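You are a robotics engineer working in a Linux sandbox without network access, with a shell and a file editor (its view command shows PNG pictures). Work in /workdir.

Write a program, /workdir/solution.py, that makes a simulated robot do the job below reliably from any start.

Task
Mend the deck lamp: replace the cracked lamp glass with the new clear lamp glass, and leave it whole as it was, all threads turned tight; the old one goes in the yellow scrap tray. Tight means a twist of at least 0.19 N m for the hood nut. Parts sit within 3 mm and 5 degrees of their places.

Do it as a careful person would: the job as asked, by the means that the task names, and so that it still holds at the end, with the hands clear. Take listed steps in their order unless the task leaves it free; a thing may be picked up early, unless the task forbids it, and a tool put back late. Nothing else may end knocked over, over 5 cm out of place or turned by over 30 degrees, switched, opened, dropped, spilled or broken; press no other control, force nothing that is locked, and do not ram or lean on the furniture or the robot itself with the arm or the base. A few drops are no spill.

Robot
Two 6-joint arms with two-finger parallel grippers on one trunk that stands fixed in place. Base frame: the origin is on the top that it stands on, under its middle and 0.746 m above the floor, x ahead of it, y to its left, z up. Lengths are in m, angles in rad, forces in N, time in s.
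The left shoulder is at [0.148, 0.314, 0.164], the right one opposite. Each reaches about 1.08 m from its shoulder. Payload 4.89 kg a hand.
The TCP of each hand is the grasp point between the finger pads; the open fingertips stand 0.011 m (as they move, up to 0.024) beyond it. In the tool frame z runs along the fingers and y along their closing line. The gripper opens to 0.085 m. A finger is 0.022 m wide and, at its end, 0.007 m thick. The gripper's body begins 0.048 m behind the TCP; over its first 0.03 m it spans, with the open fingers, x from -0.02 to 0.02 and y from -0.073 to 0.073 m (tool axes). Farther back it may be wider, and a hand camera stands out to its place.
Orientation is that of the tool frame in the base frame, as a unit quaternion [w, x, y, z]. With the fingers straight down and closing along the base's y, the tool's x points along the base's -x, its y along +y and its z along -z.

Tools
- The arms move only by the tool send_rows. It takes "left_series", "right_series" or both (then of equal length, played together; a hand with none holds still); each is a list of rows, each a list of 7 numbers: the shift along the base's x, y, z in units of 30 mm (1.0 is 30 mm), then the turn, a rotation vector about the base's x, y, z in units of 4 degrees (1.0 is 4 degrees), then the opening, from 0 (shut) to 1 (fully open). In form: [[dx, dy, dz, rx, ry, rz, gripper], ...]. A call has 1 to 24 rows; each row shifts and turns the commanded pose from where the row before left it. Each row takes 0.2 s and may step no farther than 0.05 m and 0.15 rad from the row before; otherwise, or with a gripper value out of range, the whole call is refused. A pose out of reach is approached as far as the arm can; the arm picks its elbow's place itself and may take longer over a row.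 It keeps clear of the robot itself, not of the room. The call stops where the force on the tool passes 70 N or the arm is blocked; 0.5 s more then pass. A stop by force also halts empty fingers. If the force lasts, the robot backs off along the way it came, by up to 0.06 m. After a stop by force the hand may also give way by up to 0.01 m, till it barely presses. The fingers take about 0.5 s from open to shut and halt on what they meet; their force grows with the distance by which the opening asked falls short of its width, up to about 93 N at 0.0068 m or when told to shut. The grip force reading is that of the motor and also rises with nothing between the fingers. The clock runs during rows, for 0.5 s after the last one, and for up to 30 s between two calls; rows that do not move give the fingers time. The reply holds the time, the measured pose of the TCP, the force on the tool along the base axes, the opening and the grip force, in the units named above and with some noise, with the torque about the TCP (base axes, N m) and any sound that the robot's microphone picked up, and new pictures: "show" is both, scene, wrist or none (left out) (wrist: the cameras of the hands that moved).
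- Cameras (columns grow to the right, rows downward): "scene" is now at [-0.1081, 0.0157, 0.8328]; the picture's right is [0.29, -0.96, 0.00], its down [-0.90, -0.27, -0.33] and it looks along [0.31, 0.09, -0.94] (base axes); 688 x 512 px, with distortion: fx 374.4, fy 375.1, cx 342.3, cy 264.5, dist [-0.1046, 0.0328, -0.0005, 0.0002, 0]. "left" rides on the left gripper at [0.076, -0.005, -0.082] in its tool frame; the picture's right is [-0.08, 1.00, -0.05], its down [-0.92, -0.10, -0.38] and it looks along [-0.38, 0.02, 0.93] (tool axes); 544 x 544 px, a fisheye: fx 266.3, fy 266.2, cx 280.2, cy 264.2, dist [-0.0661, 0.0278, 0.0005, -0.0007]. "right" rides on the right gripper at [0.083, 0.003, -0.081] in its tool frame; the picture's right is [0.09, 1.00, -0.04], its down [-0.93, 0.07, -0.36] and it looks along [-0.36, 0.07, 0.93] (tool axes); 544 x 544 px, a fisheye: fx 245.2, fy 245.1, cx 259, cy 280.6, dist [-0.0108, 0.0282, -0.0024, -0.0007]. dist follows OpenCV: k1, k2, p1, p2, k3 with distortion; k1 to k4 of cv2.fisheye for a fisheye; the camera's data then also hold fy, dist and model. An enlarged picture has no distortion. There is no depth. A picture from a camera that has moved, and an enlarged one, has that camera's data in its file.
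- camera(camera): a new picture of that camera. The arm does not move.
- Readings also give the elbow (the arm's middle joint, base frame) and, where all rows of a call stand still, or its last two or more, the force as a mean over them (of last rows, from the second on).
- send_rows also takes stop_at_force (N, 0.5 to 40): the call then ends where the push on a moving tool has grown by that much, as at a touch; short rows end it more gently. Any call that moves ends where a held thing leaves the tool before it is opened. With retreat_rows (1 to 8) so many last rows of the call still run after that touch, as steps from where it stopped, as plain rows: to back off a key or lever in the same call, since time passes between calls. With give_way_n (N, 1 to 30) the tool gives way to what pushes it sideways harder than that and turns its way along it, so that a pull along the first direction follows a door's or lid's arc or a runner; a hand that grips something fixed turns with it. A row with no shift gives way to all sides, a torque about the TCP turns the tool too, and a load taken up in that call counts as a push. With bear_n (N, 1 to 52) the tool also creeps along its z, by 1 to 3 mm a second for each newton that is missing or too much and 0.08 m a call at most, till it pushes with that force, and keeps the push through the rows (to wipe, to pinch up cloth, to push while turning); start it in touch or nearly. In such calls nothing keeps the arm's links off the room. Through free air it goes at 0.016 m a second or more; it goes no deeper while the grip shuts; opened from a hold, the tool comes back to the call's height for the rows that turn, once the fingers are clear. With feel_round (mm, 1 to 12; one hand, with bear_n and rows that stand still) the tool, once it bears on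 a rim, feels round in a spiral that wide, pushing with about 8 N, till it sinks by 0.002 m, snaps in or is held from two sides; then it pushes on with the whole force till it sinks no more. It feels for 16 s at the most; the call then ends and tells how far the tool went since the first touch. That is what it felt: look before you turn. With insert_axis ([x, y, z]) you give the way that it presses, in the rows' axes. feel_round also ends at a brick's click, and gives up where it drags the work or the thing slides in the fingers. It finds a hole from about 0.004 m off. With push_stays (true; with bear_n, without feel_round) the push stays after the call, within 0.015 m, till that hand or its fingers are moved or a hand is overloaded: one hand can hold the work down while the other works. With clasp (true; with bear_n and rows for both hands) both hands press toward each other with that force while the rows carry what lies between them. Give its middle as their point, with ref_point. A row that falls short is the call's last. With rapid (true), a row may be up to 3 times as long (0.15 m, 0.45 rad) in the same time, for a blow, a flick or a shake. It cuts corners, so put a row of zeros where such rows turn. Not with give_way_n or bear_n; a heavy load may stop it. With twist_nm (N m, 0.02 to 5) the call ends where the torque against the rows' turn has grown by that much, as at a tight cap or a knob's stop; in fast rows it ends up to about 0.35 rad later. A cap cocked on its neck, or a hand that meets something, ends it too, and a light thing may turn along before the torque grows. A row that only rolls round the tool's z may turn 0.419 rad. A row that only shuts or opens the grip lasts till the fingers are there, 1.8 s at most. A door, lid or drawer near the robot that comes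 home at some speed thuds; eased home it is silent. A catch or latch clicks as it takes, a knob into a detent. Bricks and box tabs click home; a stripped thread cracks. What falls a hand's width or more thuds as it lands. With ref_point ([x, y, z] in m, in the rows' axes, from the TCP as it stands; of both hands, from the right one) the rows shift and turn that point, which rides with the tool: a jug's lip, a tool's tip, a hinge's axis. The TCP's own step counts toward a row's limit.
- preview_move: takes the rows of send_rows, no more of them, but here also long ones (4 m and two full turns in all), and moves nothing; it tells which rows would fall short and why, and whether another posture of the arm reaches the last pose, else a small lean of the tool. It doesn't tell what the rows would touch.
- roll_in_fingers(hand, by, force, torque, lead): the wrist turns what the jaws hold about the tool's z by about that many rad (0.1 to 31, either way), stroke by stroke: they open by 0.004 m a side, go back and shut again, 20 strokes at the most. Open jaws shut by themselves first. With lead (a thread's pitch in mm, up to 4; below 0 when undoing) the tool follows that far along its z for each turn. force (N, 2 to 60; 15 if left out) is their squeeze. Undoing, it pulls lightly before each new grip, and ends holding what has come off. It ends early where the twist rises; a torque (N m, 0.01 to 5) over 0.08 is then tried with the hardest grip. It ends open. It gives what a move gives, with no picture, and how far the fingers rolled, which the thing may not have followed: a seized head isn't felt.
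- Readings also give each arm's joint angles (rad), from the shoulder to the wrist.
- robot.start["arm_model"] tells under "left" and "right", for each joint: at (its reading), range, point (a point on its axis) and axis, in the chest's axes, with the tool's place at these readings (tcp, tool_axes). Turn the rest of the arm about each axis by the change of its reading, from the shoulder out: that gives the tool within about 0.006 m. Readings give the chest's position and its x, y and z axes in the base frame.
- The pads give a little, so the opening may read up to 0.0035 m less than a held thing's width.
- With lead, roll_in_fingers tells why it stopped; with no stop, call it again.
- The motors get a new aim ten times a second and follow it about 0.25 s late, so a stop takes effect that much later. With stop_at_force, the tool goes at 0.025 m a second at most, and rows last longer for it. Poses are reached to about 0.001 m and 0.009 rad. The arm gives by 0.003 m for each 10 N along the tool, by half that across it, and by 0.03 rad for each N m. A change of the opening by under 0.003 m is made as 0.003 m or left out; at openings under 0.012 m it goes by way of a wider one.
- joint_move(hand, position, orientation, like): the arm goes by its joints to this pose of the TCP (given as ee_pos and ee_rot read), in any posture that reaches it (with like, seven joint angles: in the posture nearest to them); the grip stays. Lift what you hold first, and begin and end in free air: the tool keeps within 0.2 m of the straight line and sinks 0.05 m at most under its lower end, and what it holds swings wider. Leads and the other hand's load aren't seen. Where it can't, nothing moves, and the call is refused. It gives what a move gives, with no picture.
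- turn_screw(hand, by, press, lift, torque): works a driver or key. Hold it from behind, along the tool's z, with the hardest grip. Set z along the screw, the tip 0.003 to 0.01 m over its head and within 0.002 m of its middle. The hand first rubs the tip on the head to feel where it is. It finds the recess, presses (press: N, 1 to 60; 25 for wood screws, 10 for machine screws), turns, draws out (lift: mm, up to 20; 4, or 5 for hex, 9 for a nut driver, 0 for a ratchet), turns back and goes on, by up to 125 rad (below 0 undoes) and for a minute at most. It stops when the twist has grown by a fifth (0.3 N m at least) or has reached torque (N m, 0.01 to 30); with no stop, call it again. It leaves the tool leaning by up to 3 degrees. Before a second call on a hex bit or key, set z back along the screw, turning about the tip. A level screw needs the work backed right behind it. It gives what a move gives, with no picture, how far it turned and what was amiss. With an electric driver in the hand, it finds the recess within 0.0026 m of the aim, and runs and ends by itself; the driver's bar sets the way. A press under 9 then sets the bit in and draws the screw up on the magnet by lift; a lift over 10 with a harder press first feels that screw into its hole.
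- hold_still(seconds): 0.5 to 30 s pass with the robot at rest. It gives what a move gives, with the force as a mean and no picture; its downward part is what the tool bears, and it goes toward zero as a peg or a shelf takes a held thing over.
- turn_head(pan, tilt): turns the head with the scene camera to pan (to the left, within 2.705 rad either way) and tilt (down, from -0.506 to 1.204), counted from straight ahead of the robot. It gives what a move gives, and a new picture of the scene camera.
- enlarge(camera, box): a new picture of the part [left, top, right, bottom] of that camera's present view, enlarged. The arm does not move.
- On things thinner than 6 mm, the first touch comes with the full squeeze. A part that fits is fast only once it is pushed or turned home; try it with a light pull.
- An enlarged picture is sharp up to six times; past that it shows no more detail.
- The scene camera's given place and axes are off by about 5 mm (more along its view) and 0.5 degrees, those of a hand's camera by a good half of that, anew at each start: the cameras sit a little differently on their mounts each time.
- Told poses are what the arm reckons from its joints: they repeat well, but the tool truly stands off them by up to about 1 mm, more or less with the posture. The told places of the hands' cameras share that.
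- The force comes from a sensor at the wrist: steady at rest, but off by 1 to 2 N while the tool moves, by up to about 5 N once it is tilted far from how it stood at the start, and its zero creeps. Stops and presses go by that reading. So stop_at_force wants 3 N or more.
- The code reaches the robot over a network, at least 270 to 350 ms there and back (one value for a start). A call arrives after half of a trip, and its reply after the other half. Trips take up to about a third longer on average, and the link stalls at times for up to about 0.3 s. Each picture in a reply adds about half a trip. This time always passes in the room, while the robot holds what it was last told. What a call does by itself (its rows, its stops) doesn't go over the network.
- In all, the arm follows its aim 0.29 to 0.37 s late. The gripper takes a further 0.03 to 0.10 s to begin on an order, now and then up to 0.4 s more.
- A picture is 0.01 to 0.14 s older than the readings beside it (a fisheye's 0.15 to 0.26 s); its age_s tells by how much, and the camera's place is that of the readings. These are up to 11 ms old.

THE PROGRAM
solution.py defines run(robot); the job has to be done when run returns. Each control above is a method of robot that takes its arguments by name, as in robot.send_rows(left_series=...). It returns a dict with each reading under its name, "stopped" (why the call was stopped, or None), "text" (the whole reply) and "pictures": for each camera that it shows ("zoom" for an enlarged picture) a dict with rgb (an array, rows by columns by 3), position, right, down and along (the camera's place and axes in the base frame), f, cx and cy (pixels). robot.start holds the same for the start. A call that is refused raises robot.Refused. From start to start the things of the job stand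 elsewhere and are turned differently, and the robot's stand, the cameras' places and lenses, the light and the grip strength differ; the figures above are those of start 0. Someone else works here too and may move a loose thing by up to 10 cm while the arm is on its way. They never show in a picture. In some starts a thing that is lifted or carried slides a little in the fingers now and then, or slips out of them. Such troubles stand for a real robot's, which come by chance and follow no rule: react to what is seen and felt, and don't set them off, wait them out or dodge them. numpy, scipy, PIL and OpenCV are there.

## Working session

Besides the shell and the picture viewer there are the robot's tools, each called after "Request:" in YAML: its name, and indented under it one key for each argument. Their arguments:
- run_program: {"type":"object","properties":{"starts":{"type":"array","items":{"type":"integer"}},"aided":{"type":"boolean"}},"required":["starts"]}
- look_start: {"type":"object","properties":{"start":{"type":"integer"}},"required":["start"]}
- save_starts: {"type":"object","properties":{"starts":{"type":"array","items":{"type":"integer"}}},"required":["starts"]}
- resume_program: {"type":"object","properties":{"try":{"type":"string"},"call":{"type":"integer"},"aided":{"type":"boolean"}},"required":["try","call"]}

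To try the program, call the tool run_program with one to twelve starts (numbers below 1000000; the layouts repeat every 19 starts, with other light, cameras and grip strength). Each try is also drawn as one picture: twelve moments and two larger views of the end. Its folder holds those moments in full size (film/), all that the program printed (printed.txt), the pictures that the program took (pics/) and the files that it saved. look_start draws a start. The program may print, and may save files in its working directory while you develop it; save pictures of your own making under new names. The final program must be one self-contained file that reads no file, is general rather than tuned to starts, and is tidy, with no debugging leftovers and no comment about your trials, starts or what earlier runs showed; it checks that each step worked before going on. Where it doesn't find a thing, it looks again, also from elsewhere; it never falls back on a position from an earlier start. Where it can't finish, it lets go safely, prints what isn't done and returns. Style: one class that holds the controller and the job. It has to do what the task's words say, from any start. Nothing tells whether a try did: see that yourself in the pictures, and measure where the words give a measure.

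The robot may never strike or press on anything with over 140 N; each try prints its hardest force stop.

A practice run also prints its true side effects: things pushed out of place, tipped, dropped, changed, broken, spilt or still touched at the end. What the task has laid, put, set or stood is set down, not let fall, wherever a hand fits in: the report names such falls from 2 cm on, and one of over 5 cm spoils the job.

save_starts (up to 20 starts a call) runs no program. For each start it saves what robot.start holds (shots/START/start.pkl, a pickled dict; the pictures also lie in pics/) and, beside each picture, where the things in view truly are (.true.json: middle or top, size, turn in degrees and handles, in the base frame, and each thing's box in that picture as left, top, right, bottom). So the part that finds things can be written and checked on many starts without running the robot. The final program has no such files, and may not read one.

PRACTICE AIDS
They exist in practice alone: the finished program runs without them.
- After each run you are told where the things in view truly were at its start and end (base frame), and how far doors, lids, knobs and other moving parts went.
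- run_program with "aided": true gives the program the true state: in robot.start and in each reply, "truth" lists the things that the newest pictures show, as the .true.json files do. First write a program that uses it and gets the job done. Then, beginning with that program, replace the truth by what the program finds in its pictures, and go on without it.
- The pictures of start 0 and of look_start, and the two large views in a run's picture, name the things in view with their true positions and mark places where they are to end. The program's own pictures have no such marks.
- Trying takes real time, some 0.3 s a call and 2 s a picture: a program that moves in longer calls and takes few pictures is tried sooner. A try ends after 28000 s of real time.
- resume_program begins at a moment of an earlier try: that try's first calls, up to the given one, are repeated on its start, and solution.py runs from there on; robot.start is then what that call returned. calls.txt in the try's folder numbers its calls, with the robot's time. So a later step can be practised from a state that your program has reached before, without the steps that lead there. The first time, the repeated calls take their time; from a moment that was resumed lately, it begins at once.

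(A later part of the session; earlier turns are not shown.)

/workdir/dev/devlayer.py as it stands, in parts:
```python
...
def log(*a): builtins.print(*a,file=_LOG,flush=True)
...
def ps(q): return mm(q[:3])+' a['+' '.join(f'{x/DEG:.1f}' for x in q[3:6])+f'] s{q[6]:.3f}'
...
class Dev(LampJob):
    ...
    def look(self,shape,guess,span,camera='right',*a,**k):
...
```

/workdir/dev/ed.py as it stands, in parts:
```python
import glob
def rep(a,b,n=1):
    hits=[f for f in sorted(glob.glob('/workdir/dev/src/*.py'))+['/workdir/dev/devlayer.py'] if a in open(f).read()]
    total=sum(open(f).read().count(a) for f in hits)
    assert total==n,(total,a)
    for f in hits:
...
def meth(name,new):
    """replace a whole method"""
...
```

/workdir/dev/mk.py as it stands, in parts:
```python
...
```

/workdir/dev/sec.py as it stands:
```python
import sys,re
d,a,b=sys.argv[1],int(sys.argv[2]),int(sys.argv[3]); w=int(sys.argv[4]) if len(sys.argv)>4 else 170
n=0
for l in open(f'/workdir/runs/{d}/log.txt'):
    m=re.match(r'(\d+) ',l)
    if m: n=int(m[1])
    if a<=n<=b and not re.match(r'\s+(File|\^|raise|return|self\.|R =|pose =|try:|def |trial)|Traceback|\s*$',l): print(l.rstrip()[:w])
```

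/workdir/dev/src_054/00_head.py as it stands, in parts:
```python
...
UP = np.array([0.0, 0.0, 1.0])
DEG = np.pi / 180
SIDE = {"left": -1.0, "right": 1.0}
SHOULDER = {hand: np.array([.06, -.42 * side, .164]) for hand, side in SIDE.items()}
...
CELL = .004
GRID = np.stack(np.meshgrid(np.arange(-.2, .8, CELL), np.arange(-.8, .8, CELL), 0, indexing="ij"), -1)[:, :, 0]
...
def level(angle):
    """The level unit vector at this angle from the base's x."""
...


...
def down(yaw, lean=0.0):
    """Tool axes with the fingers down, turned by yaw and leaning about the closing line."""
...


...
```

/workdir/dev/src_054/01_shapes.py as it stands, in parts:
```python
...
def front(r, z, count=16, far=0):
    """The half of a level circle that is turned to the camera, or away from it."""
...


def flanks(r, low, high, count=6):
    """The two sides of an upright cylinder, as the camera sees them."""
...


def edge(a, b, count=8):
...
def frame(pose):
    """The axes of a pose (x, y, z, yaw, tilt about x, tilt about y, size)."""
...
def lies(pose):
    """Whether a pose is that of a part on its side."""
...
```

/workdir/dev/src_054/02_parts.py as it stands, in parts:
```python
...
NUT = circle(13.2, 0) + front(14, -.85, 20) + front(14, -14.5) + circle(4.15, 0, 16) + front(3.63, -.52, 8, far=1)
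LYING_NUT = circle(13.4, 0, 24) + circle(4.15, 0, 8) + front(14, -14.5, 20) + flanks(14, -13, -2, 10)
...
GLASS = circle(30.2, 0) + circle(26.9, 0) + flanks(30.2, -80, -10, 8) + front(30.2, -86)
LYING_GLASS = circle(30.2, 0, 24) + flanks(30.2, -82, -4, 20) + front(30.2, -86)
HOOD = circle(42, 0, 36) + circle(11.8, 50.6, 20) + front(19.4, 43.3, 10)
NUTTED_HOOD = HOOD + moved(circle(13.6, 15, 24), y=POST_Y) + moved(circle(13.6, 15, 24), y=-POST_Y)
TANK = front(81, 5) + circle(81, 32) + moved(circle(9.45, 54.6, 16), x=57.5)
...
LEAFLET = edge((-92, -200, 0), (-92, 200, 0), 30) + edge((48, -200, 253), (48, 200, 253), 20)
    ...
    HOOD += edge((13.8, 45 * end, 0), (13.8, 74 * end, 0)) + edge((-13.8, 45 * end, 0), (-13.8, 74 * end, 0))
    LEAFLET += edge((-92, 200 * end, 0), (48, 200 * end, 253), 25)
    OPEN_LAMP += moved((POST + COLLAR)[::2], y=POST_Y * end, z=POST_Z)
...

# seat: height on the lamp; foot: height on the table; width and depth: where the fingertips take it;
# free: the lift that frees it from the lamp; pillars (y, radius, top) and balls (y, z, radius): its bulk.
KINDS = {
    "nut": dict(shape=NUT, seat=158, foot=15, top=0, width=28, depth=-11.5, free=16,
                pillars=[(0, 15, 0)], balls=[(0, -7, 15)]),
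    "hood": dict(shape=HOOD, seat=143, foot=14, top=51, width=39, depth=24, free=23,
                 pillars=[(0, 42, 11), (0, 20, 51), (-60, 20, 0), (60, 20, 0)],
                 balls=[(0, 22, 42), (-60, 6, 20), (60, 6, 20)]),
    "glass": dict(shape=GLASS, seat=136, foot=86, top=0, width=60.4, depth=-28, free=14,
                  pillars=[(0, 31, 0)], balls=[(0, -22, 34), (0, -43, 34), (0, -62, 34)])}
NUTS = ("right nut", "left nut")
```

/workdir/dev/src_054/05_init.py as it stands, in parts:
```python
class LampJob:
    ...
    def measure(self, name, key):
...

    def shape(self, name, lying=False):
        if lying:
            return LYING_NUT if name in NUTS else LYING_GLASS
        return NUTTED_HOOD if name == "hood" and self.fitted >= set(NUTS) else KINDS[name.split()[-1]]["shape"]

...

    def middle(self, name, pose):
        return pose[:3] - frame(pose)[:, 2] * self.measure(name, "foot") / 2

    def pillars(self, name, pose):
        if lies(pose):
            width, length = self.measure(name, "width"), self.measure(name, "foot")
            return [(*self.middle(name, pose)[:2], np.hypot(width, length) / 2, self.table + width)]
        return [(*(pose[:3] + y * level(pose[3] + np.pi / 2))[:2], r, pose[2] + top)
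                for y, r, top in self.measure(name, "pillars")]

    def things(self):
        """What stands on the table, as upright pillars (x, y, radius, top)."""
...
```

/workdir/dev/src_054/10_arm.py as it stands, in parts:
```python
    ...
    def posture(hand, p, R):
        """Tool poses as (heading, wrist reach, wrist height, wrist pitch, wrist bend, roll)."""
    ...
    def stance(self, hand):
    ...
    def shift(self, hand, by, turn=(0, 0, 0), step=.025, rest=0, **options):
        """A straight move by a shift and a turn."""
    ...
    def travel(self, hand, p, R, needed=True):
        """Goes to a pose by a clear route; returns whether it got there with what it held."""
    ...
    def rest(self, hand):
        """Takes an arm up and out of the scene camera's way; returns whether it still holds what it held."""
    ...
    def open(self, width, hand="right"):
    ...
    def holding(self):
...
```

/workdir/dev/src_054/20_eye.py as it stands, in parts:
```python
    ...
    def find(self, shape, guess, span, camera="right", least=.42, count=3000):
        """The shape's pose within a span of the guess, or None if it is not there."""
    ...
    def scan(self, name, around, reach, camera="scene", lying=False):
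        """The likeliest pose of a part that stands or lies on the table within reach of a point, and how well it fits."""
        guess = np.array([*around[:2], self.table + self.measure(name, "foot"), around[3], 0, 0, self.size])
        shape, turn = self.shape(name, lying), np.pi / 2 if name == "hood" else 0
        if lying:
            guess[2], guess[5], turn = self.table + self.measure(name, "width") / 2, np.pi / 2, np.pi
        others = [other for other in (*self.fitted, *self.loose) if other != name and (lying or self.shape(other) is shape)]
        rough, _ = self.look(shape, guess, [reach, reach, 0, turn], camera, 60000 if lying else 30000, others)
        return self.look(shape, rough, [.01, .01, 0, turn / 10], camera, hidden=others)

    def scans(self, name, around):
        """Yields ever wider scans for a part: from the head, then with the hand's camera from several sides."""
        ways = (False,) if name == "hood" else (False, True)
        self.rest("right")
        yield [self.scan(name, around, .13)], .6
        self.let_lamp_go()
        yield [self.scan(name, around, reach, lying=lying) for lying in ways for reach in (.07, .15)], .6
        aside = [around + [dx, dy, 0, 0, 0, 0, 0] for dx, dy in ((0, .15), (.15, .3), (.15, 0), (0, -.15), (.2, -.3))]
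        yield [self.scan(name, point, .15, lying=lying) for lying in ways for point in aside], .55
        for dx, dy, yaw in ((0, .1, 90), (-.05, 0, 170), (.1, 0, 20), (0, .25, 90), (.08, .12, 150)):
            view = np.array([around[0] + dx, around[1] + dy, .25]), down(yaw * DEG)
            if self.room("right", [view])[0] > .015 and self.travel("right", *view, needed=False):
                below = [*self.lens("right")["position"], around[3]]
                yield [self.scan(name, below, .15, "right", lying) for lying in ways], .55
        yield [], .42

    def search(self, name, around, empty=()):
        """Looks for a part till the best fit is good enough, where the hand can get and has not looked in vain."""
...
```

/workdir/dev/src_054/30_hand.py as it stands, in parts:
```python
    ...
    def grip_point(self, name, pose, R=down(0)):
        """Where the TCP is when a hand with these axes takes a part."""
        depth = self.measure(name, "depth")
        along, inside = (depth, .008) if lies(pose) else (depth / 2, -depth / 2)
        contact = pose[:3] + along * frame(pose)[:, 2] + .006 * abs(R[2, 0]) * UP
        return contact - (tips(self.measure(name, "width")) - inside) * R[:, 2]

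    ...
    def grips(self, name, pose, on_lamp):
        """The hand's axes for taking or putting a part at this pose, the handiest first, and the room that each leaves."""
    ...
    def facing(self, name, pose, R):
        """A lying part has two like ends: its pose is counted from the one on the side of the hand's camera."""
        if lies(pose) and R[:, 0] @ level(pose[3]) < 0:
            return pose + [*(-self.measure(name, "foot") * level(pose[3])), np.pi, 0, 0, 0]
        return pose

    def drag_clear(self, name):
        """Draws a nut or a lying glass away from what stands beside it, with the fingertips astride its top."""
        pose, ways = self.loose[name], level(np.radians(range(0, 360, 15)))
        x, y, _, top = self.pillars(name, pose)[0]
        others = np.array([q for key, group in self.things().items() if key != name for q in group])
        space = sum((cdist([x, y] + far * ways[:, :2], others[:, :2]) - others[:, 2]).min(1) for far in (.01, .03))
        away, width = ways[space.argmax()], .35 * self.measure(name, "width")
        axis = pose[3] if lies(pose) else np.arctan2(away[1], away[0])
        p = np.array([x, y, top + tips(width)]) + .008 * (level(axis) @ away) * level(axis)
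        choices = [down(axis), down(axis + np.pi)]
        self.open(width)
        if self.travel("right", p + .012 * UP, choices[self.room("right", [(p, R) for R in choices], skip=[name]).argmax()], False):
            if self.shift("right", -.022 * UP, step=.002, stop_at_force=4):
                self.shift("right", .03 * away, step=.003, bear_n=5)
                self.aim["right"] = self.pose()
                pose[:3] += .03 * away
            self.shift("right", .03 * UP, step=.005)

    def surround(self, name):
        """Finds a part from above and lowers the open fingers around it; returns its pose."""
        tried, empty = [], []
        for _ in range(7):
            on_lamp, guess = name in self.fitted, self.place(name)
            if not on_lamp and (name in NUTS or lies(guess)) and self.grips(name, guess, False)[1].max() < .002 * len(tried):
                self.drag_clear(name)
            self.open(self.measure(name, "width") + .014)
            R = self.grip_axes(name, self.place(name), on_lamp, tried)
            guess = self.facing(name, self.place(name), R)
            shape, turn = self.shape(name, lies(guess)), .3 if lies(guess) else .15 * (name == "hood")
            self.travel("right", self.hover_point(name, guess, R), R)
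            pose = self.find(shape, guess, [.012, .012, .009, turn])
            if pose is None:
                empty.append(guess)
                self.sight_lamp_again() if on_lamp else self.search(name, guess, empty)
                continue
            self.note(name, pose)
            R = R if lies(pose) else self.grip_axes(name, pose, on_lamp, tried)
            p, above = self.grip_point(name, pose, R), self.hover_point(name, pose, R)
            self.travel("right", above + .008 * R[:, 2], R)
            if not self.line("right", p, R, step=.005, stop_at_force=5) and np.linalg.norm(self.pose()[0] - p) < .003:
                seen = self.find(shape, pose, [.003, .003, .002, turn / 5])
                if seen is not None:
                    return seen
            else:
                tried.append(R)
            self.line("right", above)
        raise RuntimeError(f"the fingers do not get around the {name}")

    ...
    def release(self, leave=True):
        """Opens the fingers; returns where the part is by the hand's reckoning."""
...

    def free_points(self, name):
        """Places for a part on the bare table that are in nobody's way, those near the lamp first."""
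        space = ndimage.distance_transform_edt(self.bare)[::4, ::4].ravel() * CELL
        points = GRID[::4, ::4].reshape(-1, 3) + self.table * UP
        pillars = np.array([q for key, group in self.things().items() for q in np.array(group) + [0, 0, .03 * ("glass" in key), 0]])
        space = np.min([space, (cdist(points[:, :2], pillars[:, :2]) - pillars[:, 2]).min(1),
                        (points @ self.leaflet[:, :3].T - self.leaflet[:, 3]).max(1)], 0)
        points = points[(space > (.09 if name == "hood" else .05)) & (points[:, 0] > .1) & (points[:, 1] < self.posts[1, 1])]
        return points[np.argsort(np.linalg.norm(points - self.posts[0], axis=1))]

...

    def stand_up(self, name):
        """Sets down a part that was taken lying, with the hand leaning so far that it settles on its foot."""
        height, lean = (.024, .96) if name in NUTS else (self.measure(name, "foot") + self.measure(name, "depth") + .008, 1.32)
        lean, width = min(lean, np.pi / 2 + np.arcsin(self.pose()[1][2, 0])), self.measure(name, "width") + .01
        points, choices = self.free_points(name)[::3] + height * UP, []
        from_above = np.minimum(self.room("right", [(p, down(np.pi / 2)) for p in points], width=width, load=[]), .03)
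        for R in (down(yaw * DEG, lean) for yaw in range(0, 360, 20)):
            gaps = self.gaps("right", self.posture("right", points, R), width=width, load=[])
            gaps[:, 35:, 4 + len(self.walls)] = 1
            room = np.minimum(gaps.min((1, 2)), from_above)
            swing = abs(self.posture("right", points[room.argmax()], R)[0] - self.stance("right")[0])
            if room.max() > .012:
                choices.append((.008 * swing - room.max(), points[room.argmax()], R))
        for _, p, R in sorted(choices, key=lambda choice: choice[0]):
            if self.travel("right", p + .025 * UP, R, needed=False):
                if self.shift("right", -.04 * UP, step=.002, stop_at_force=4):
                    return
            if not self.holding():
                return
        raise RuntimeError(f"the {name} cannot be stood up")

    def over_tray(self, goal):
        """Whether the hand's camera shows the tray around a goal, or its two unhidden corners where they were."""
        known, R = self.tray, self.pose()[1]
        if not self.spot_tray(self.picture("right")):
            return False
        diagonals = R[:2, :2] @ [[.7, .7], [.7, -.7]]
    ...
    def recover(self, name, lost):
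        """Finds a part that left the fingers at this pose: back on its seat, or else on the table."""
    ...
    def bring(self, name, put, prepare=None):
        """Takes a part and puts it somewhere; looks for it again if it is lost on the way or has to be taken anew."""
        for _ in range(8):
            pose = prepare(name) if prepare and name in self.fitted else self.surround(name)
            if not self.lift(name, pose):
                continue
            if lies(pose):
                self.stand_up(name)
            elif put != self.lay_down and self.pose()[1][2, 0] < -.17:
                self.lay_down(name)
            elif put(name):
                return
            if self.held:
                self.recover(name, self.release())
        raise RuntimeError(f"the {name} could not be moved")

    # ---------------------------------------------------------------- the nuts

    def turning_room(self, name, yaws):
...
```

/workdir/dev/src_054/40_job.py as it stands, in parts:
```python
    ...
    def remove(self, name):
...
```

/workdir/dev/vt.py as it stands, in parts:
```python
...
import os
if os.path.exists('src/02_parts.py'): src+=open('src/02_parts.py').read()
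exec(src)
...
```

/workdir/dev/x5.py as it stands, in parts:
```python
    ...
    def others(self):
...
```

View /tmp/a.png

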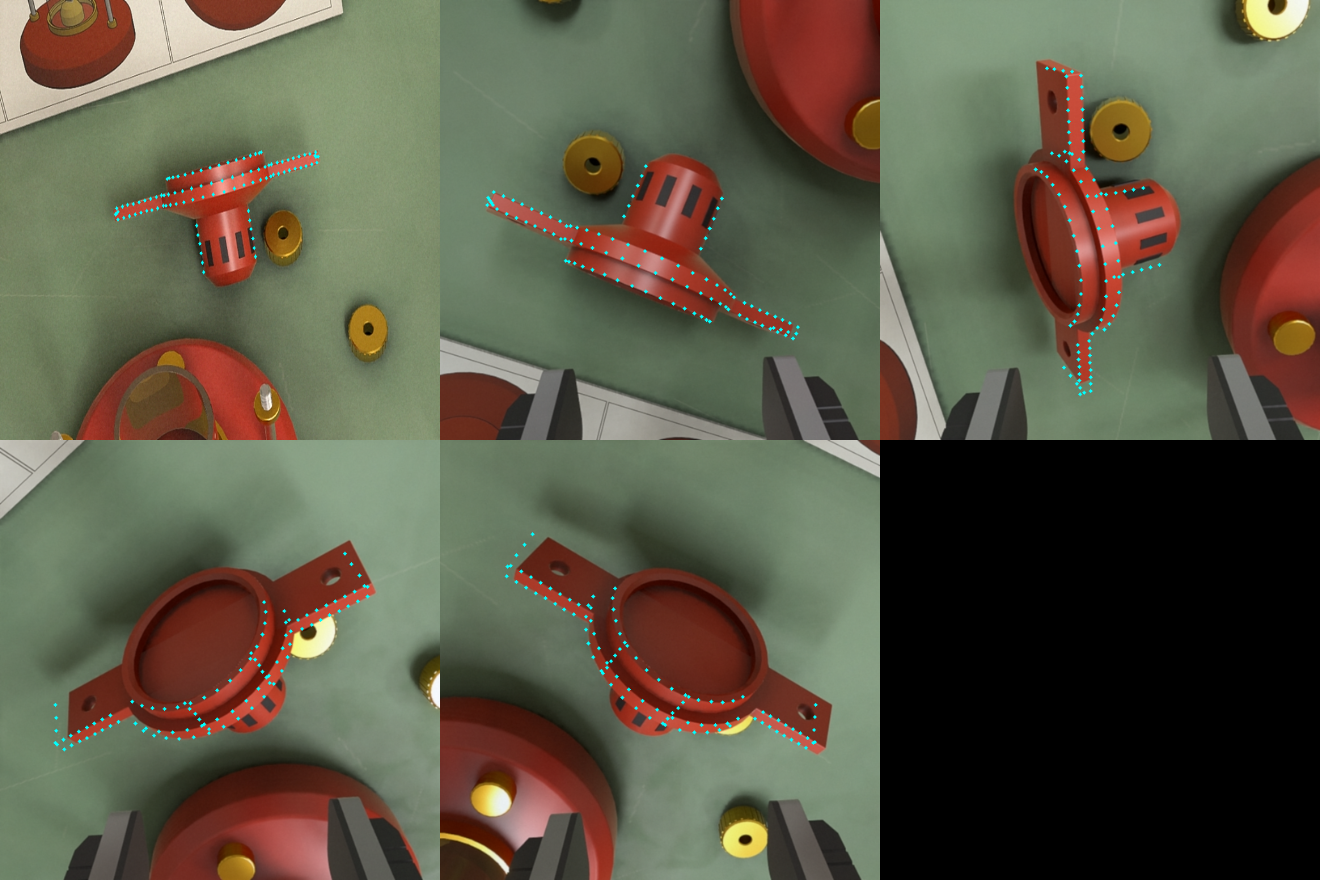

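```bash
cd /workdir/dev && cat > e11.py <<'EOF'
from ed import *
rep('''NUTTED_HOOD = HOOD +''','''LYING_HOOD = front(42, 0) + front(42, -6) + front(34.5, -14) + flanks(19.5, 16, 42, 10)
NUTTED_HOOD = HOOD +''')
rep('''    LEAFLET += edge(''','''    LYING_HOOD += edge((-13.8, 45 * end, 0), (-13.8, 74 * end, 0)) + edge((-13.8, 45 * end, -6), (-13.8, 74 * end, -6))
    LEAFLET += edge(''')
s=open('src/02_parts.py').read(); i=s.index('# seat: height'); j=s.index('NUTS = (')
s=s[:i]+'''# seat: height on the lamp; foot: height on the table; width and depth: where the fingertips take it;
# free: the lift that frees it from the lamp; pillars (y, radius, top) and balls (y, z, radius): its bulk;
# fallen: for a part on its side, its height, its radius and top, and where along it the fingertips take it.
KINDS = {
    "nut": dict(shapes=(NUT, LYING_NUT), seat=158, foot=15, top=0, width=28, depth=-11.5, free=16,
                pillars=[(0, 15, 0)], balls=[(0, -7, 15)], fallen=(14, 16, 28, -11.5)),
    "hood": dict(shapes=(HOOD, LYING_HOOD), seat=143, foot=14, top=51, width=39, depth=24, free=23,
                 pillars=[(0, 42, 11), (0, 20, 51), (-60, 20, 0), (60, 20, 0)],
                 balls=[(0, 22, 42), (-60, 6, 20), (60, 6, 20)], fallen=(37, 78, 74, 34)),
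    "glass": dict(shapes=(GLASS, LYING_GLASS), seat=136, foot=86, top=0, width=60.4, depth=-28, free=14,
                  pillars=[(0, 31, 0)], balls=[(0, -22, 34), (0, -43, 34), (0, -62, 34)], fallen=(30.2, 52, 60.4, -28))}
'''+s[j:]
open('src/02_parts.py','w').write(s)
meth('shape','''
    def shape(self, name, lying=False):
        return NUTTED_HOOD if name == "hood" and self.fitted >= set(NUTS) else KINDS[name.split()[-1]]["shapes"][int(lying)]
''')
meth('middle','''
    def middle(self, name, pose):
        return pose[:3] + frame(pose)[:, 2] * (self.measure(name, "top") - self.measure(name, "foot")) / 2
''')
rep('''            width, length = self.measure(name, "width"), self.measure(name, "foot")
            return [(*self.middle(name, pose)[:2], np.hypot(width, length) / 2, self.table + width)]''','''            _, radius, top, _ = self.measure(name, "fallen")
            return [(*self.middle(name, pose)[:2], radius, self.table + top)]''')
s=open('src/05_init.py').read().rstrip('\n')+'''

    def space(self, points, skip=None):
        """How far points on the table are from the arms' feet and from the things, of which a glass counts wider."""
        pillars = [q for key, group in self.things().items() if key != skip for q in np.add(group, [0, 0, .03 * ("glass" in key), 0])]
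        pillars = np.array(pillars + [(x, y, .11, z) for x, y, z in SHOULDER.values()])
        return np.minimum((cdist(points[:, :2], pillars[:, :2]) - pillars[:, 2]).min(1),
                          (points @ self.leaflet[:, :3].T - self.leaflet[:, 3]).max(1))

'''
open('src/05_init.py','w').write(s)
meth('free_points','''
    def free_points(self, name):
        """Places for a part on the bare table that are in nobody's way, those near the lamp first."""
        points = GRID[::4, ::4].reshape(-1, 3) + self.table * UP
        space = np.minimum(ndimage.distance_transform_edt(self.bare)[::4, ::4].ravel() * CELL, self.space(points))
        points = points[(space > (.09 if name == "hood" else .05)) & (points[:, 0] > .1) & (points[:, 1] < self.posts[1, 1])]
        return points[np.argsort(np.linalg.norm(points - self.posts[0], axis=1))]
''')
rep('''        others = np.array([q for key, group in self.things().items() if key != name for q in group])
        space = sum((cdist([x, y] + far * ways[:, :2], others[:, :2]) - others[:, 2]).min(1) for far in (.01, .03))
''','''        space = sum(self.space([x, y, self.table] + far * ways, name) for far in (.01, .03))
''')
rep('''            guess[2], guess[5], turn = self.table + self.measure(name, "width") / 2, np.pi / 2, np.pi
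''','''            guess[2], guess[5], turn = self.table + self.measure(name, "fallen")[0], (118 if name == "hood" else 90) * DEG, np.pi
''')
rep('''        return self.look(shape, rough, [.01, .01, 0, turn / 10], camera, hidden=others)''',
'''        return self.look(shape, rough, [.01, .01, 0, turn / 10, .15 * (name == "hood")], camera, hidden=others)''')
rep('''        ways = (False,) if name == "hood" else (False, True)
''','''        ways = (False, True)
''')
rep('''        depth = self.measure(name, "depth")
        along, inside = (depth, .008) if lies(pose) else (depth / 2, -depth / 2)''','''        depth = self.measure(name, "depth")
        along, inside = (self.measure(name, "fallen")[3], .008) if lies(pose) else (depth / 2, -depth / 2)''')
rep('''        """A lying part has two like ends: its pose is counted from the one on the side of the hand's camera."""
        if lies(pose) and R[:, 0] @ level(pose[3]) < 0:''','''        """A lying nut or glass has two like ends: its pose is counted from the one on the side of the hand's camera."""
        if lies(pose) and name != "hood" and R[:, 0] @ level(pose[3]) < 0:''')
rep('''            if not on_lamp and (name in NUTS or lies(guess)) and self.grips(name, guess, False)[1].max() < .002 * len(tried):
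                self.drag_clear(name)
''','''            low = not on_lamp and (name in NUTS or "glass" in name and lies(guess))
            for least in (.002 * len(tried), -.004):
                if low and self.grips(name, guess, False)[1].max() < least:
                    self.drag_clear(name)
''')
rep('''            pose = self.find(shape, guess, [.012, .012, .009, turn])
            if pose is None:
''','''            pose, fit = self.look(shape, guess, [.012, .012, .009, turn])
            if fit < .55 and name == "hood":
                pose, fit = self.look(shape, pose, [.008, .008, .012, turn, .25, .25], count=30000)
            if fit < .42:
''')
meth('stand_up','''
    def stand_up(self, name):
        """Sets down a part that was taken lying, with the hand leaning so far that it settles on its foot.

        A hood whose top points away from the hand's camera is only laid where it can be taken the other way round."""
        height = .024 if name in NUTS else self.measure(name, "foot") + self.measure(name, "fallen")[3] + .008
        lean, width = np.arcsin(self.pose()[1][2, 0]), self.measure(name, "width") + .01
        if self.held[2][0, 2] > 0:
            lean = min(lean + np.pi / 2, .96 if name in NUTS else 1.32)
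        points, choices = self.free_points(name)[::3] + height * UP, []
        from_above = np.minimum(self.room("right", [(p, down(np.pi / 2)) for p in points], width=width, load=[]), .03)
        for R in (down(yaw * DEG, lean) for yaw in range(0, 360, 20)):
            gaps = self.gaps("right", self.posture("right", points, R), width=width, load=[])
            gaps[:, 35:, 4 + len(self.walls)] = 1
            room = np.minimum(gaps.min((1, 2)), from_above)
            swing = abs(self.posture("right", points[room.argmax()], R)[0] - self.stance("right")[0])
            if room.max() > .012:
                choices.append((.008 * swing - room.max(), points[room.argmax()], R))
        for _, p, R in sorted(choices, key=lambda choice: choice[0]):
            if self.travel("right", p + .025 * UP, R, needed=False):
                if self.shift("right", -.05 * UP, step=.002, stop_at_force=4):
                    return
            if not self.holding():
                return
        raise RuntimeError(f"the {name} cannot be stood up")
''')
rep('''            if self.held:
                self.recover(name, self.release())
''','''            if self.held:
                self.recover(name, self.release())
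            if put == self.put_on and name in NUTS and name in self.fitted:
                self.surround(name)
                return
''')
EOF
python3 e11.py && grep -n "'LYING_NUT'" devlayer.py | cut -c1-80; cat > xh.py <<'EOF'
def extra(self):
    self.aim={h:self.pose(h) for h in SIDE}
    self.recover('hood',self.lost); self.remove('hood')
    self.rest('right'); self.search('hood',self.loose['hood']); log('END',ps(self.loose['hood']))
EOF
ls ../runs/054_start{101,102,103,105,107,108,106,111,115}/state*{recover,fail}* | sed 's/.*start//; s/.b64//; s/state_//' | sort | awk '/fail/{print p, $0} {p=$0}'; python3 mk.py --first 99 --state '../runs/054_start103/state_0620_recover.b64' --extra xh.py
```

```text
17:TRUE={'NUT':('hood nut',0),'LYING_NUT':('hood nut',0),'GLASS':('glass',0),'LY
101/0688_recover 101/0708_fail
101/0760_recover 101/0794_fail
102/0305_recover 102/0348_fail
102/0364_recover 102/0398_fail
103/0620_recover 103/0654_fail
105/0396_recover 105/0454_fail
105/0553_recover 105/0589_fail
105/0611_recover 105/0742_fail
106/0490_recover 106/0576_fail
106/0705_recover 106/0797_fail
107/0426_recover 107/0463_fail
107/0478_recover 107/0535_fail
107/0551_recover 107/0654_fail
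108/0538_recover 108/0574_fail
111/0774_recover 111/0846_fail
111/0846_fail 111/1040_fail
115/0394_recover 115/0467_fail
115/0623_recover 115/0709_fail
1581 lines
```

Request:
resume_program:
  try: "054_start103"
  call: 620
  aided: true

```text
start 103: the program ran to its end; ended at 1324 s after 96 calls; force stops 0; side effects: dl hood was dropped, not set down; dl nut1 was dropped, not set down; dl nut0 was dropped, not set down; picture: runs/056_start103/film.png
truly, at the start (base frame, m): clear lamp glass middle [0.116, 0.224, 0.038], turned -111.0 degrees; lamp hood middle [0.139, 0.039, 0.15], turned -95.0 degrees; hood nut middle [0.144, 0.099, 0.14], turned -95.0 degrees; hood nut middle [0.134, -0.02, 0.14], turned -95.0 degrees; cracked lamp glass middle [0.139, 0.039, 0.085], turned -95.0 degrees; yellow scrap tray top [0.08, -0.248, 0.001], turned -65.0 degrees; leaflet middle [0.468, 0.081, 0.12], turned -86.0 degrees
truly, at the end (base frame, m): clear lamp glass middle [0.073, 0.262, 0.038], turned -111.0 degrees; lamp hood middle [0.276, -0.019, 0.024], turned -99.0 degrees; hood nut middle [0.266, -0.049, 0.004], turned 106.0 degrees; hood nut middle [0.201, -0.096, 0.004], turned -143.0 degrees; cracked lamp glass middle [0.14, 0.041, 0.085], turned -92.0 degrees; yellow scrap tray top [0.08, -0.248, 0.001], turned -65.0 degrees; deck lamp middle [0.14, 0.041, 0.071], turned -92.0 degrees; leaflet middle [0.468, 0.081, 0.12], turned -86.0 degrees; scrap tray middle [0.08, -0.248, 0.012], turned -65.0 degrees
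Stopped: the fingers do not get around the hood. Not done: extra.
```

```bash
cd /workdir/dev && python3 sec.py 056_start103 0 2000 150 | grep -v "^ *[~^]" | grep -v "s NONE" | head -70; python3 mk.py --first 99 --state '../runs/054_start102/state_0364_recover.b64' --extra xh.py
```

```text
=== -1 extra
621 [1180] search.scans.rest.travel r p[339.2 -195.2 439.7] y56.3 [-0.3  0.1] F[-0.1 -1.2 -0.3] T-0.05 w45.6 g0
622 [1184] search.scans.rest.travel r p[359.9 -286.5 542.5] y0.1 [0.3 0.2] F[ 0.3 -1.  -0.2] T-0.04 w45.6 g0
630   FIND LYING_HOOD s ok 0.59 [289.0 -9.6 32.4] a[-180.4 2.5 118.0] s0.949 d[8.3 -0.4 0.0]
631   FIND LYING_HOOD s ok 0.66 [289.1 -8.9 32.4] a[-179.1 0.0 118.0] s0.949 d[78.4 19.6 0.0]
632   FIND LYING_HOOD s ok 0.60 [289.0 -9.6 32.4] a[-181.2 4.2 118.0] s0.949 d[-0.1 -0.6 0.0]
643   FIND LYING_HOOD s ok 0.66 [289.1 -8.9 32.4] a[-179.2 0.0 118.0] s0.949 d[78.4 -130.4 0.0]
644   FIND LYING_HOOD s ok 0.60 [289.0 -9.6 32.4] a[-181.3 4.5 118.0] s0.949 d[-0.2 -0.7 0.0]
645   FIND LYING_HOOD s ok 0.56 [345.1 175.9 32.4] a[-175.5 0.0 118.0] s0.949 d[-15.7 -95.6 0.0]
646   FIND LYING_HOOD s ok 0.52 [350.9 174.8 32.4] a[-175.4 0.0 118.0] s0.949 d[5.8 -1.1 0.0]
647   FIND LYING_HOOD s ok 0.68 [288.9 -9.0 32.4] a[-179.2 0.0 118.0] s0.949 d[-71.8 19.5 0.0]
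648   FIND LYING_HOOD s ok 0.60 [289.0 -9.6 32.4] a[-181.5 4.9 118.0] s0.949 d[0.1 -0.6 0.0]
649   FIND LYING_HOOD s ok 0.53 [360.7 -28.5 32.4] a[-175.4 0.0 118.0] s0.949 d[150.0 150.0 0.0]
650   FIND LYING_HOOD s ok 0.54 [367.9 -38.3 32.4] a[-177.3 3.2 118.0] s0.949 d[7.1 -9.8 0.0]
653 [1221] recover.search.scans.travel r p[210.3 71.5 249.6] y90.1 [-0.   0.2] F[ 1.1 -0.8 -0.7] T-0.02 w45.6 g0
654   FIND HOOD r NONE 0.15 [345.2 -33.7 10.5] a[43.4 0.0 0.0] s0.949 d[136.3 -22.5 0.0] err[71.2 -24.7 -24.5] y-93 t118
655   FIND HOOD r NONE 0.15 [345.6 -24.3 10.5] a[37.9 -5.3 0.0] s0.949 d[0.5 9.4 0.0] err[71.6 -15.3 -24.5] y-93 t118
656   FIND LYING_HOOD r ok 0.51 [287.3 -8.7 32.4] a[-180.1 0.0 118.0] s0.949 d[78.4 2.5 0.0]
657   FIND LYING_HOOD r ok 0.63 [287.7 -8.6 32.4] a[-182.6 6.4 118.0] s0.949 d[0.4 0.1 0.0]
658 [1227] <lambda>.extra.surround.open r p[210.8 71.5 249.6] y90.1 [-0.1  0.2] F[ 1.  -0.8 -0.6] T-0.03 w51.7 g0
  GRIP hood room -2 lean 0.00
659 [1230] <lambda>.extra.surround.travel r p[259.2 -9.4 109.9] y-2.4 [0.3 0.2] F[ 0.3 -0.8  0. ] T-0.01 w51.7 g0
660   FIND LYING_HOOD r ok 0.51 [287.5 -8.1 33.8] a[-182.0 6.4 118.0] s0.949 d[-0.2 0.4 1.4]
661   FIND LYING_HOOD r ok 0.52 [286.9 -8.0 35.1] a[-180.5 4.3 118.7] s0.949 d[-0.7 0.1 1.3]
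662 [1233] <lambda>.extra.surround.travel r p[258.8 -8.6 101.8] y-2.4 [0.3 0.2] F[ 0.6 -0.5  0.1] T-0.01 w51.7 g0
663 [1237] extra.surround.line.shift r p[258.9 -8.7 33.9] y-2.4 [0.3 0.2] F[ 0.3 -0.8  0.5] T0.0 w51.7 g0
664   FIND LYING_HOOD r NONE 0.27 [287.2 -7.7 33.1] a[-182.0 4.3 118.7] s0.949 d[0.3 0.3 -2.0]
665 [1239] extra.surround.line.shift r p[258.8 -9.1 109.7] y-2.4 [0.4 0.3] F[ 0.1 -0.6 -0.7] T-0.02 w51.7 g0
666 [1240] <lambda>.extra.surround.open r p[258.9 -9.0 109.5] y-2.4 [0.3 0.2] F[ 0.4 -0.6 -0.7] T-0.02 w51.7 g0
  GRIP hood room -0 lean 0.00
667 [1242] <lambda>.extra.surround.travel r p[258.9 -9.0 109.5] y-0.3 [0.5 0.2] F[ 0.3 -0.7 -0.2] T-0.03 w51.7 g0
668   FIND LYING_HOOD r ok 0.53 [287.2 -7.8 34.7] a[-180.0 4.3 118.7] s0.949 d[0.3 0.3 -0.3]
669   FIND LYING_HOOD r ok 0.53 [287.5 -8.1 34.4] a[-183.6 9.1 118.7] s0.949 d[0.3 -0.3 -0.4]
670 [1245] <lambda>.extra.surround.travel r p[258.9 -8.8 102.1] y-0.5 [0.2 0.2] F[ 0.4 -0.6  0.4] T-0.01 w51.7 g0
671 [1248] extra.surround.line.shift r p[259.0 -8.6 34.1] y-0.5 [0.2 0.2] F[ 0.1 -0.3 -0.2] T-0.01 w51.7 g0
672   FIND LYING_HOOD r NONE 0.28 [288.7 -6.2 32.4] a[-180.2 9.1 118.7] s0.949 d[1.3 1.9 -2.0]
673 [1251] extra.surround.line.shift r p[259.3 -9.1 109.2] y-0.5 [0.5 0.2] F[ 0.6 -0.8 -0.6] T-0.04 w51.7 g0
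674 [1252] <lambda>.extra.surround.open r p[259.2 -9.2 110.0] y-0.3 [0.3 0.2] F[ 0.5 -1.  -0.6] T-0.02 w51.7 g0
  GRIP hood room -1 lean 0.00
675 [1253] <lambda>.extra.surround.travel r p[259.2 -9.2 109.9] y-3.6 [-0.3  0.4] F[ 0.4 -0.4 -0.1] T-0.03 w51.7 g0
676   FIND LYING_HOOD r ok 0.52 [287.7 -8.2 33.9] a[-183.6 9.1 118.7] s0.949 d[0.3 -0.1 -0.5]
677   FIND LYING_HOOD r ok 0.52 [286.1 -8.0 36.2] a[-185.8 12.1 119.5] s0.949 d[-1.6 0.2 2.3]
678 [1256] <lambda>.extra.surround.travel r p[258.3 -8.8 101.6] y-3.6 [-0.2  0.4] F[ 0.5 -0.8 -0.2] T0.0 w51.7 g0
679 [1260] extra.surround.line.shift r p[258.2 -8.6 36.0] y-3.6 [-0.3  0.4] F[ 0.9 -0.9  0. ] T-0.02 w51.7 g0
680   FIND LYING_HOOD r NONE 0.27 [286.0 -8.3 34.2] a[-187.1 12.1 119.5] s0.949 d[-0.1 -0.3 -2.0]
681 [1262] extra.surround.line.shift r p[258.0 -8.5 109.7] y-3.6 [-0.2  0.5] F[ 0.3 -1.  -0.8] T-0.02 w51.7 g0
682 [1264] <lambda>.extra.surround.open r p[258.1 -8.4 109.5] y-3.4 [-0.3  0.4] F[ 0.4 -0.9 -0.7] T-0.01 w51.7 g0
  GRIP hood room 1 lean 0.00
683 [1269] <lambda>.extra.surround.travel r p[257.9 -8.2 109.2] y160.7 [-0.2 -0.1] F[ 0.1 -0.8 -0.4] T-0.01 w51.7 g0
684 [1271] <lambda>.extra.surround.travel r p[257.8 -8.1 109.0] y174.3 [-0.2 -0.2] F[ 0.  -1.   0.2] T-0.01 w51.7 g0
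685   FIND LYING_HOOD r ok 0.47 [289.2 -8.9 32.9] a[-181.3 12.1 119.5] s0.949 d[3.1 -0.9 -3.4]
686   FIND LYING_HOOD r ok 0.51 [288.6 -9.0 32.7] a[-181.7 11.0 117.2] s0.949 d[-0.6 -0.1 -0.2]
687 [1274] <lambda>.extra.surround.travel r p[259.6 -10.8 101.9] y174.2 [-0.2 -0.1] F[-0.1 -0.4 -0.1] T-0.02 w51.7 g0
688 [1277] extra.surround.line.shift r p[260.2 -11.0 32.6] y174.2 [-0.2 -0.2] F[ 0.7 -1.  -0.7] T0.01 w51.7 g0
  TRUEMOVED lamp hood [ 0.274 -0.009  0.024] [ 0.276 -0.019  0.024]
689   FIND LYING_HOOD r NONE 0.31 [288.8 -12.0 34.4] a[-181.5 11.0 117.2] s0.949 d[0.2 -3.0 1.8]
690 [1280] extra.surround.line.shift r p[260.1 -11.3 109.9] y174.2 [-0.2 -0.1] F[ 0.5 -0.5 -0.4] T-0.01 w51.7 g0
691 [1281] <lambda>.extra.surround.open r p[260.1 -11.3 109.6] y174.2 [-0.2 -0.1] F[ 0.5 -0.6 -0.3] T0.0 w51.7 g0
  GRIP hood room -2 lean 0.00
692 [1287] <lambda>.extra.surround.travel r p[260.0 -11.2 109.4] y11.7 [ 0.2 -0.1] F[-0.1 -0.5  0. ] T-0.03 w51.7 g0
693 [1288] <lambda>.extra.surround.travel r p[260.1 -11.2 109.4] y-1.5 [ 0.2 -0.1] F[ 0.7 -0.3 -0.4] T-0.03 w51.7 g0
694   FIND LYING_HOOD r ok 0.49 [290.1 -20.7 32.4] a[-190.8 11.0 117.2] s0.949 d[1.5 -11.7 -0.3]
695   FIND LYING_HOOD r ok 0.53 [289.4 -20.6 34.2] a[-189.6 9.1 118.7] s0.949 d[-0.7 0.1 1.8]
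696 [1291] <lambda>.extra.surround.travel r p[260.9 -18.0 101.7] y-1.4 [ 0.2 -0.1] F[ 0.5 -0.4  0.6] T-0.01 w51.7 g0
697 [1295] extra.surround.line.shift r p[261.0 -18.5 34.0] y-1.4 [ 0.2 -0.1] F[ 0.4 -1.1  0.1] T-0.01 w51.7 g0
698   FIND LYING_HOOD r NONE 0.27 [290.7 -21.9 32.2] a[-191.3 9.1 118.7] s0.949 d[1.3 -1.3 -2.0]
699 [1297] extra.surround.line.shift r p[260.9 -18.4 109.6] y-1.4 [ 0.2 -0.1] F[ 0.3 -0.9 -0.5] T-0.05 w51.7 g0
700 [1298] <lambda>.extra.surround.open r p[260.9 -18.4 109.5] y-1.4 [ 0.2 -0.1] F[ 0.4 -1.  -0.4] T-0.05 w51.7 g0
  GRIP hood room -1 lean 0.00
701 [1300] <lambda>.extra.surround.travel r p[260.9 -18.4 109.4] y-9.4 [ 0.2 -0.1] F[ 0.5 -0.2 -0.1] T-0.03 w51.7 g0
1581 lines
```

```bash
cd /workdir/dev && cat > e12.py <<'EOF'
from ed import *
rep('''                seen = self.find(shape, pose, [.003, .003, .002, turn / 5])
''','''                seen = pose if lies(pose) else self.find(shape, pose, [.003, .003, .002, turn / 5])
''')
rep('front(34.5, -14) + flanks(19.5, 16, 42, 10)','front(34.5, -14) + flanks(19.5, 16, 42, 16)')
EOF
python3 e12.py; python3 mk.py --first 99 --state '../runs/054_start103/state_0620_recover.b64' --extra xh.py
```

```text
1581 lines
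```

Request:
resume_program:
  try: "054_start103"
  call: 620
  aided: true

```text
start 103: the program ran to its end; ended at 1290 s after 72 calls; force stops 0; side effects: dl hood was dropped, not set down; dl nut1 was dropped, not set down; dl nut0 was dropped, not set down; picture: runs/057_start103/film.png
truly, at the start (base frame, m): clear lamp glass middle [0.116, 0.224, 0.038], turned -111.0 degrees; lamp hood middle [0.139, 0.039, 0.15], turned -95.0 degrees; hood nut middle [0.144, 0.099, 0.14], turned -95.0 degrees; hood nut middle [0.134, -0.02, 0.14], turned -95.0 degrees; cracked lamp glass middle [0.139, 0.039, 0.085], turned -95.0 degrees; yellow scrap tray top [0.08, -0.248, 0.001], turned -65.0 degrees; leaflet middle [0.468, 0.081, 0.12], turned -86.0 degrees
truly, at the end (base frame, m): clear lamp glass middle [0.073, 0.262, 0.038], turned -111.0 degrees; lamp hood middle [0.282, -0.176, 0.028], turned 60.0 degrees; hood nut middle [0.266, -0.049, 0.004], turned 106.0 degrees; hood nut middle [0.201, -0.096, 0.004], turned -143.0 degrees; cracked lamp glass middle [0.14, 0.041, 0.085], turned -92.0 degrees; yellow scrap tray top [0.08, -0.248, 0.001], turned -65.0 degrees
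Not done: the right nut and the left nut did not feel tight.
```

```bash
cd /workdir/dev && python3 sec.py 057_start103 0 2000 150 | grep -v "^ *[~^]" | grep -v "s NONE" | tail -n +3 | head -70; python3 mk.py --first 99 --state '../runs/054_start102/state_0364_recover.b64' --extra xh.py
```

```text
622 [1184] search.scans.rest.travel r p[359.9 -286.0 542.5] y0.3 [0.3 0.1] F[ 0.6 -0.9 -0.9] T-0.02 w45.6 g0
630   FIND LYING_HOOD s ok 0.60 [289.0 -9.6 32.4] a[-180.5 2.7 118.0] s0.949 d[8.3 -0.3 0.0]
631   FIND LYING_HOOD s ok 0.65 [289.2 -8.9 32.4] a[-179.2 0.0 118.0] s0.949 d[78.4 19.6 0.0]
632   FIND LYING_HOOD s ok 0.61 [288.7 -9.4 32.4] a[-183.1 8.2 118.0] s0.949 d[-0.4 -0.4 0.0]
643   FIND LYING_HOOD s ok 0.65 [289.1 -8.9 32.4] a[-179.2 0.0 118.0] s0.949 d[78.4 -130.4 0.0]
644   FIND LYING_HOOD s ok 0.61 [289.0 -9.6 32.4] a[-181.3 4.4 118.0] s0.949 d[-0.1 -0.7 0.0]
645   FIND LYING_HOOD s ok 0.50 [345.0 175.9 32.4] a[-175.5 0.0 118.0] s0.949 d[-15.7 -95.6 0.0]
646   FIND LYING_HOOD s ok 0.47 [351.4 168.4 32.4] a[-175.2 -0.2 118.0] s0.949 d[6.3 -7.5 0.0]
647   FIND LYING_HOOD s ok 0.67 [288.9 -9.0 32.4] a[-179.2 0.0 118.0] s0.949 d[-71.8 19.5 0.0]
648   FIND LYING_HOOD s ok 0.61 [289.0 -9.5 32.4] a[-180.7 3.2 118.0] s0.949 d[0.1 -0.6 0.0]
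649   FIND LYING_HOOD s ok 0.46 [360.7 -28.5 32.4] a[-175.4 0.0 118.0] s0.949 d[150.0 150.0 0.0]
650   FIND LYING_HOOD s ok 0.48 [367.4 -32.9 32.4] a[-175.6 0.4 118.0] s0.949 d[6.7 -4.4 0.0]
653 [1218] recover.search.scans.travel r p[210.3 71.3 249.4] y90.1 [-0.2  0.1] F[ 1.5 -0.9 -0.3] T-0.03 w45.6 g0
654   FIND HOOD r NONE 0.24 [140.8 49.7 10.5] a[-41.5 0.0 0.0] s0.949 d[-68.4 61.0 0.0] err[-133.2 58.7 -24.5] y-93 t118
655   FIND HOOD r NONE 0.14 [141.7 47.4 10.5] a[-41.5 7.0 0.0] s0.949 d[1.0 -2.3 0.0] err[-132.3 56.4 -24.5] y-93 t118
656   FIND LYING_HOOD r ok 0.52 [287.1 -8.7 32.4] a[-180.0 0.0 118.0] s0.949 d[77.9 2.6 0.0]
657   FIND LYING_HOOD r ok 0.64 [287.7 -8.7 32.4] a[-182.2 4.9 118.0] s0.949 d[0.6 0.0 0.0]
658 [1224] <lambda>.extra.surround.open r p[210.4 71.2 249.7] y90.1 [-0.1  0.2] F[ 1.1 -1.  -0.1] T-0.02 w51.7 g0
  GRIP hood room -2 lean 0.00
659 [1227] <lambda>.extra.surround.travel r p[259.4 -8.9 109.7] y-1.8 [0.3 0.2] F[-0.4 -1.1  0.5] T-0.01 w51.7 g0
660   FIND LYING_HOOD r ok 0.54 [288.4 -8.2 33.5] a[-180.9 4.9 118.0] s0.949 d[0.8 0.5 1.2]
661   FIND LYING_HOOD r ok 0.55 [288.9 -8.5 32.0] a[-182.0 6.4 117.6] s0.949 d[0.5 -0.3 -1.5]
662 [1230] <lambda>.extra.surround.travel r p[260.7 -8.8 101.5] y-1.8 [0.2 0.2] F[ 0.1 -0.8 -0.2] T0.0 w51.7 g0
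663 [1234] extra.surround.line.shift r p[260.5 -9.0 32.6] y-1.8 [0.2 0.2] F[ 1.2 -1.1 -0.3] T0.01 w51.7 g0
664 [1235] <lambda>.extra.lift r p[260.5 -9.0 32.9] y-1.8 [0.3 0.2] F[ 0.8 -0.8  0.4] T0.01 w36.4 g36
665 [1237] <lambda>.extra.lift.shift r p[260.5 -9.1 41.2] y-1.8 [0.2 0.2] F[ 0.3 -0.9 -0.5] T-0.02 w36.4 g37
666 [1238] <lambda>.extra.lift.shift r p[260.4 -9.1 53.2] y-1.8 [0.2 0.2] F[ 0.5 -0.9 -0.8] T-0.02 w36.4 g36
667 [1244] <lambda>.extra.stand_up.travel r p[280.2 -208.0 76.7] y80.0 [ -9.7 -54.6] F[ 1.6  0.  -1.1] T-0.26 w36.4 g36
668 [1247] <lambda>.extra.stand_up.shift r p[280.2 -207.8 61.1] y80.2 [ -9.8 -54.6] F[ 1.5 -0.3  0.4] T-0.26 w36.4 g36 stopped in row 11 (right hand):
669 [1248] <lambda>.extra.release.open r p[280.2 -207.8 61.1] y80.2 [ -9.8 -54.6] F[ 1.8 -0.3 -0.6] T-0.25 w47.6 g0
670 [1250] extra.release.line.shift r p[279.9 -208.4 123.1] y80.2 [ -9.8 -54.6] F[ 1.5 -0.3 -0.4] T-0.29 w47.6 g0
671 [1254] search.scans.rest.travel r p[360.2 -286.1 541.8] y0.2 [0.2 0. ] F[ 0.2  0.  -1.1] T-0.04 w47.6 g0
672   FIND HOOD s ok 0.71 [285.8 -176.0 10.5] a[-106.7 0.0 0.0] s0.949 d[5.9 25.6 0.0] err[-0.2 -2.0 0.5] y-17 t0
673   FIND HOOD s ok 0.69 [285.7 -176.2 10.5] a[-106.6 1.3 0.0] s0.949 d[-0.1 -0.2 0.0] err[-0.3 -2.2 0.5] y-17 t0
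674 [1258] <lambda>.extra.surround.open r p[360.1 -286.1 541.7] y0.2 [ 0.2 -0.1] F[ 0.3 -0.5 -0.6] T-0.05 w51.7 g0
675 [1261] <lambda>.extra.surround.travel r p[285.2 -176.5 100.7] y73.4 [0.  0.2] F[ 0.9 -0.8 -0.1] T-0.01 w51.7 g0
676   FIND HOOD r ok 0.61 [285.1 -173.7 10.2] a[-107.3 1.3 0.0] s0.949 d[-0.6 2.5 -0.3] err[-0.9 0.3 0.2] y-17 t0
677 [1263] <lambda>.extra.surround.travel r p[285.3 -173.8 92.6] y72.9 [0.  0.2] F[ 0.5 -0.9  0.3] T-0.01 w51.7 g0
678 [1266] extra.surround.line.shift r p[285.1 -174.0 55.6] y72.9 [0.  0.2] F[ 0.3 -1.1 -0.6] T-0.02 w51.7 g0
679   FIND HOOD r ok 0.55 [284.9 -173.5 10.1] a[-107.6 1.3 0.0] s0.949 d[-0.1 0.2 -0.2] err[-1.1 0.5 0.0] y-17 t0
680 [1268] <lambda>.extra.lift r p[285.0 -174.0 55.6] y72.9 [0.2 0.1] F[ 0.4 -0.8  0.1] T-0.01 w36.7 g34
681 [1269] <lambda>.extra.lift.shift r p[284.7 -173.9 64.2] y72.9 [0.  0.2] F[ 0.4 -0.5 -1.3] T0.0 w36.7 g34
682 [1271] <lambda>.extra.lift.shift r p[285.2 -174.0 75.7] y72.9 [0.2 0.1] F[ 0.3 -0.4 -0.9] T-0.04 w36.7 g34
683 [1274] extra.lay_down.carry.travel r p[281.6 -175.4 80.3] y150.1 [-0.7 -1. ] F[ 0.9 -0.5 -0.7] T-0.03 w36.7 g34
684   FIND HOOD r ok 0.60 [280.6 -176.2 34.7] a[-29.7 -1.0 -0.5] s0.949 d[0.0 0.1 -0.1] err[-1.4 -0.2 -2.3] y61 t1
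685 [1276] lay_down.lower.line.shift r p[281.5 -175.4 80.0] y149.5 [-0.7  0.2] F[ 0.6 -0.7 -0.9] T0.02 w36.7 g34
686 [1278] lay_down.lower.line.shift r p[281.4 -176.0 61.8] y149.5 [-0.7  0.2] F[ 0.3 -0.3 -0.4] T-0.01 w36.7 g34
687 [1280] extra.lay_down.lower.shift r p[281.7 -176.0 55.7] y149.5 [-0.6  0.2] F[ 0.8 -0.7  0.6] T0.01 w36.7 g33 stopped in row 7 (right hand): the f
688 [1282] extra.lay_down.release.open r p[281.7 -176.0 55.7] y149.5 [-0.6  0.2] F[ 0.5 -0.8  0.2] T0.0 w47.6 g0
689 [1284] lay_down.release.line.shift r p[281.1 -176.1 100.4] y149.5 [-0.6  0.2] F[ 0.6 -0.4 -0.7] T-0.03 w47.6 g0
690 [1288] <lambda>.extra.rest.travel r p[359.8 -286.0 541.5] y-0.2 [0.1 0.5] F[ 0.4 -0.9 -0.1] T-0.03 w47.6 g0
691   FIND HOOD s ok 0.68 [281.4 -177.9 10.5] a[-29.7 0.0 0.0] s0.949 d[0.6 -2.0 0.0] err[-0.6 -1.9 0.5] y60 t0
692   FIND HOOD s ok 0.63 [281.2 -178.1 10.5] a[-29.6 0.2 0.0] s0.949 d[-0.2 -0.2 0.0] err[-0.8 -2.1 0.5] y60 t0
END [281.2 -178.1 10.5] a[-29.6 0.2 0.0] s0.949
1581 lines
```

```bash
cd /workdir/dev && python3 -c "
from ed import *
rep('''turn / 10, .15 * (name == \"hood\")]''','''turn / 10, .15 * (shape is LYING_HOOD)]''')"; python3 mk.py --first 99 --state '../runs/054_start102/state_0364_recover.b64' --extra xh.py
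```

```text
1581 lines
```

Request:
resume_program:
  try: "054_start102"
  call: 364
  aided: true

```text
start 102: the program ran to its end; ended at 796 s after 59 calls; force stops 0; side effects: none; picture: runs/058_start102/film.png
truly, at the start (base frame, m): clear lamp glass middle [0.075, 0.229, 0.033], turned -85.0 degrees; lamp hood middle [0.138, 0.04, 0.135], turned -94.0 degrees; hood nut middle [0.142, 0.094, 0.125], turned -94.0 degrees; hood nut middle [0.134, -0.014, 0.125], turned -94.0 degrees; cracked lamp glass middle [0.138, 0.04, 0.076], turned -94.0 degrees; yellow scrap tray top [0.057, -0.234, -0.001], turned -96.0 degrees; leaflet middle [0.345, 0.145, 0.124], turned -91.0 degrees
truly, at the end (base frame, m): clear lamp glass middle [0.075, 0.229, 0.033], turned -85.0 degrees; lamp hood middle [0.291, -0.081, 0.02], turned -47.0 degrees; hood nut middle [0.186, -0.097, 0.002], turned -45.0 degrees; hood nut middle [0.327, -0.121, 0.007], turned 67.0 degrees; cracked lamp glass middle [0.14, 0.039, 0.076], turned -95.0 degrees; yellow scrap tray top [0.057, -0.234, -0.001], turned -96.0 degrees; leaflet middle [0.345, 0.147, 0.124], turned -91.0 degrees; deck lamp middle [0.14, 0.038, 0.063], turned -95.0 degrees; scrap tray middle [0.057, -0.234, 0.009], turned -96.0 degrees
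Stopped: the hood is not to be seen. Not done: extra.
```

```bash
cd /workdir/dev && python3 mk.py --first 99 --state '../runs/054_start115/state_0394_recover.b64' --extra xh.py
```

```text
1581 lines
```

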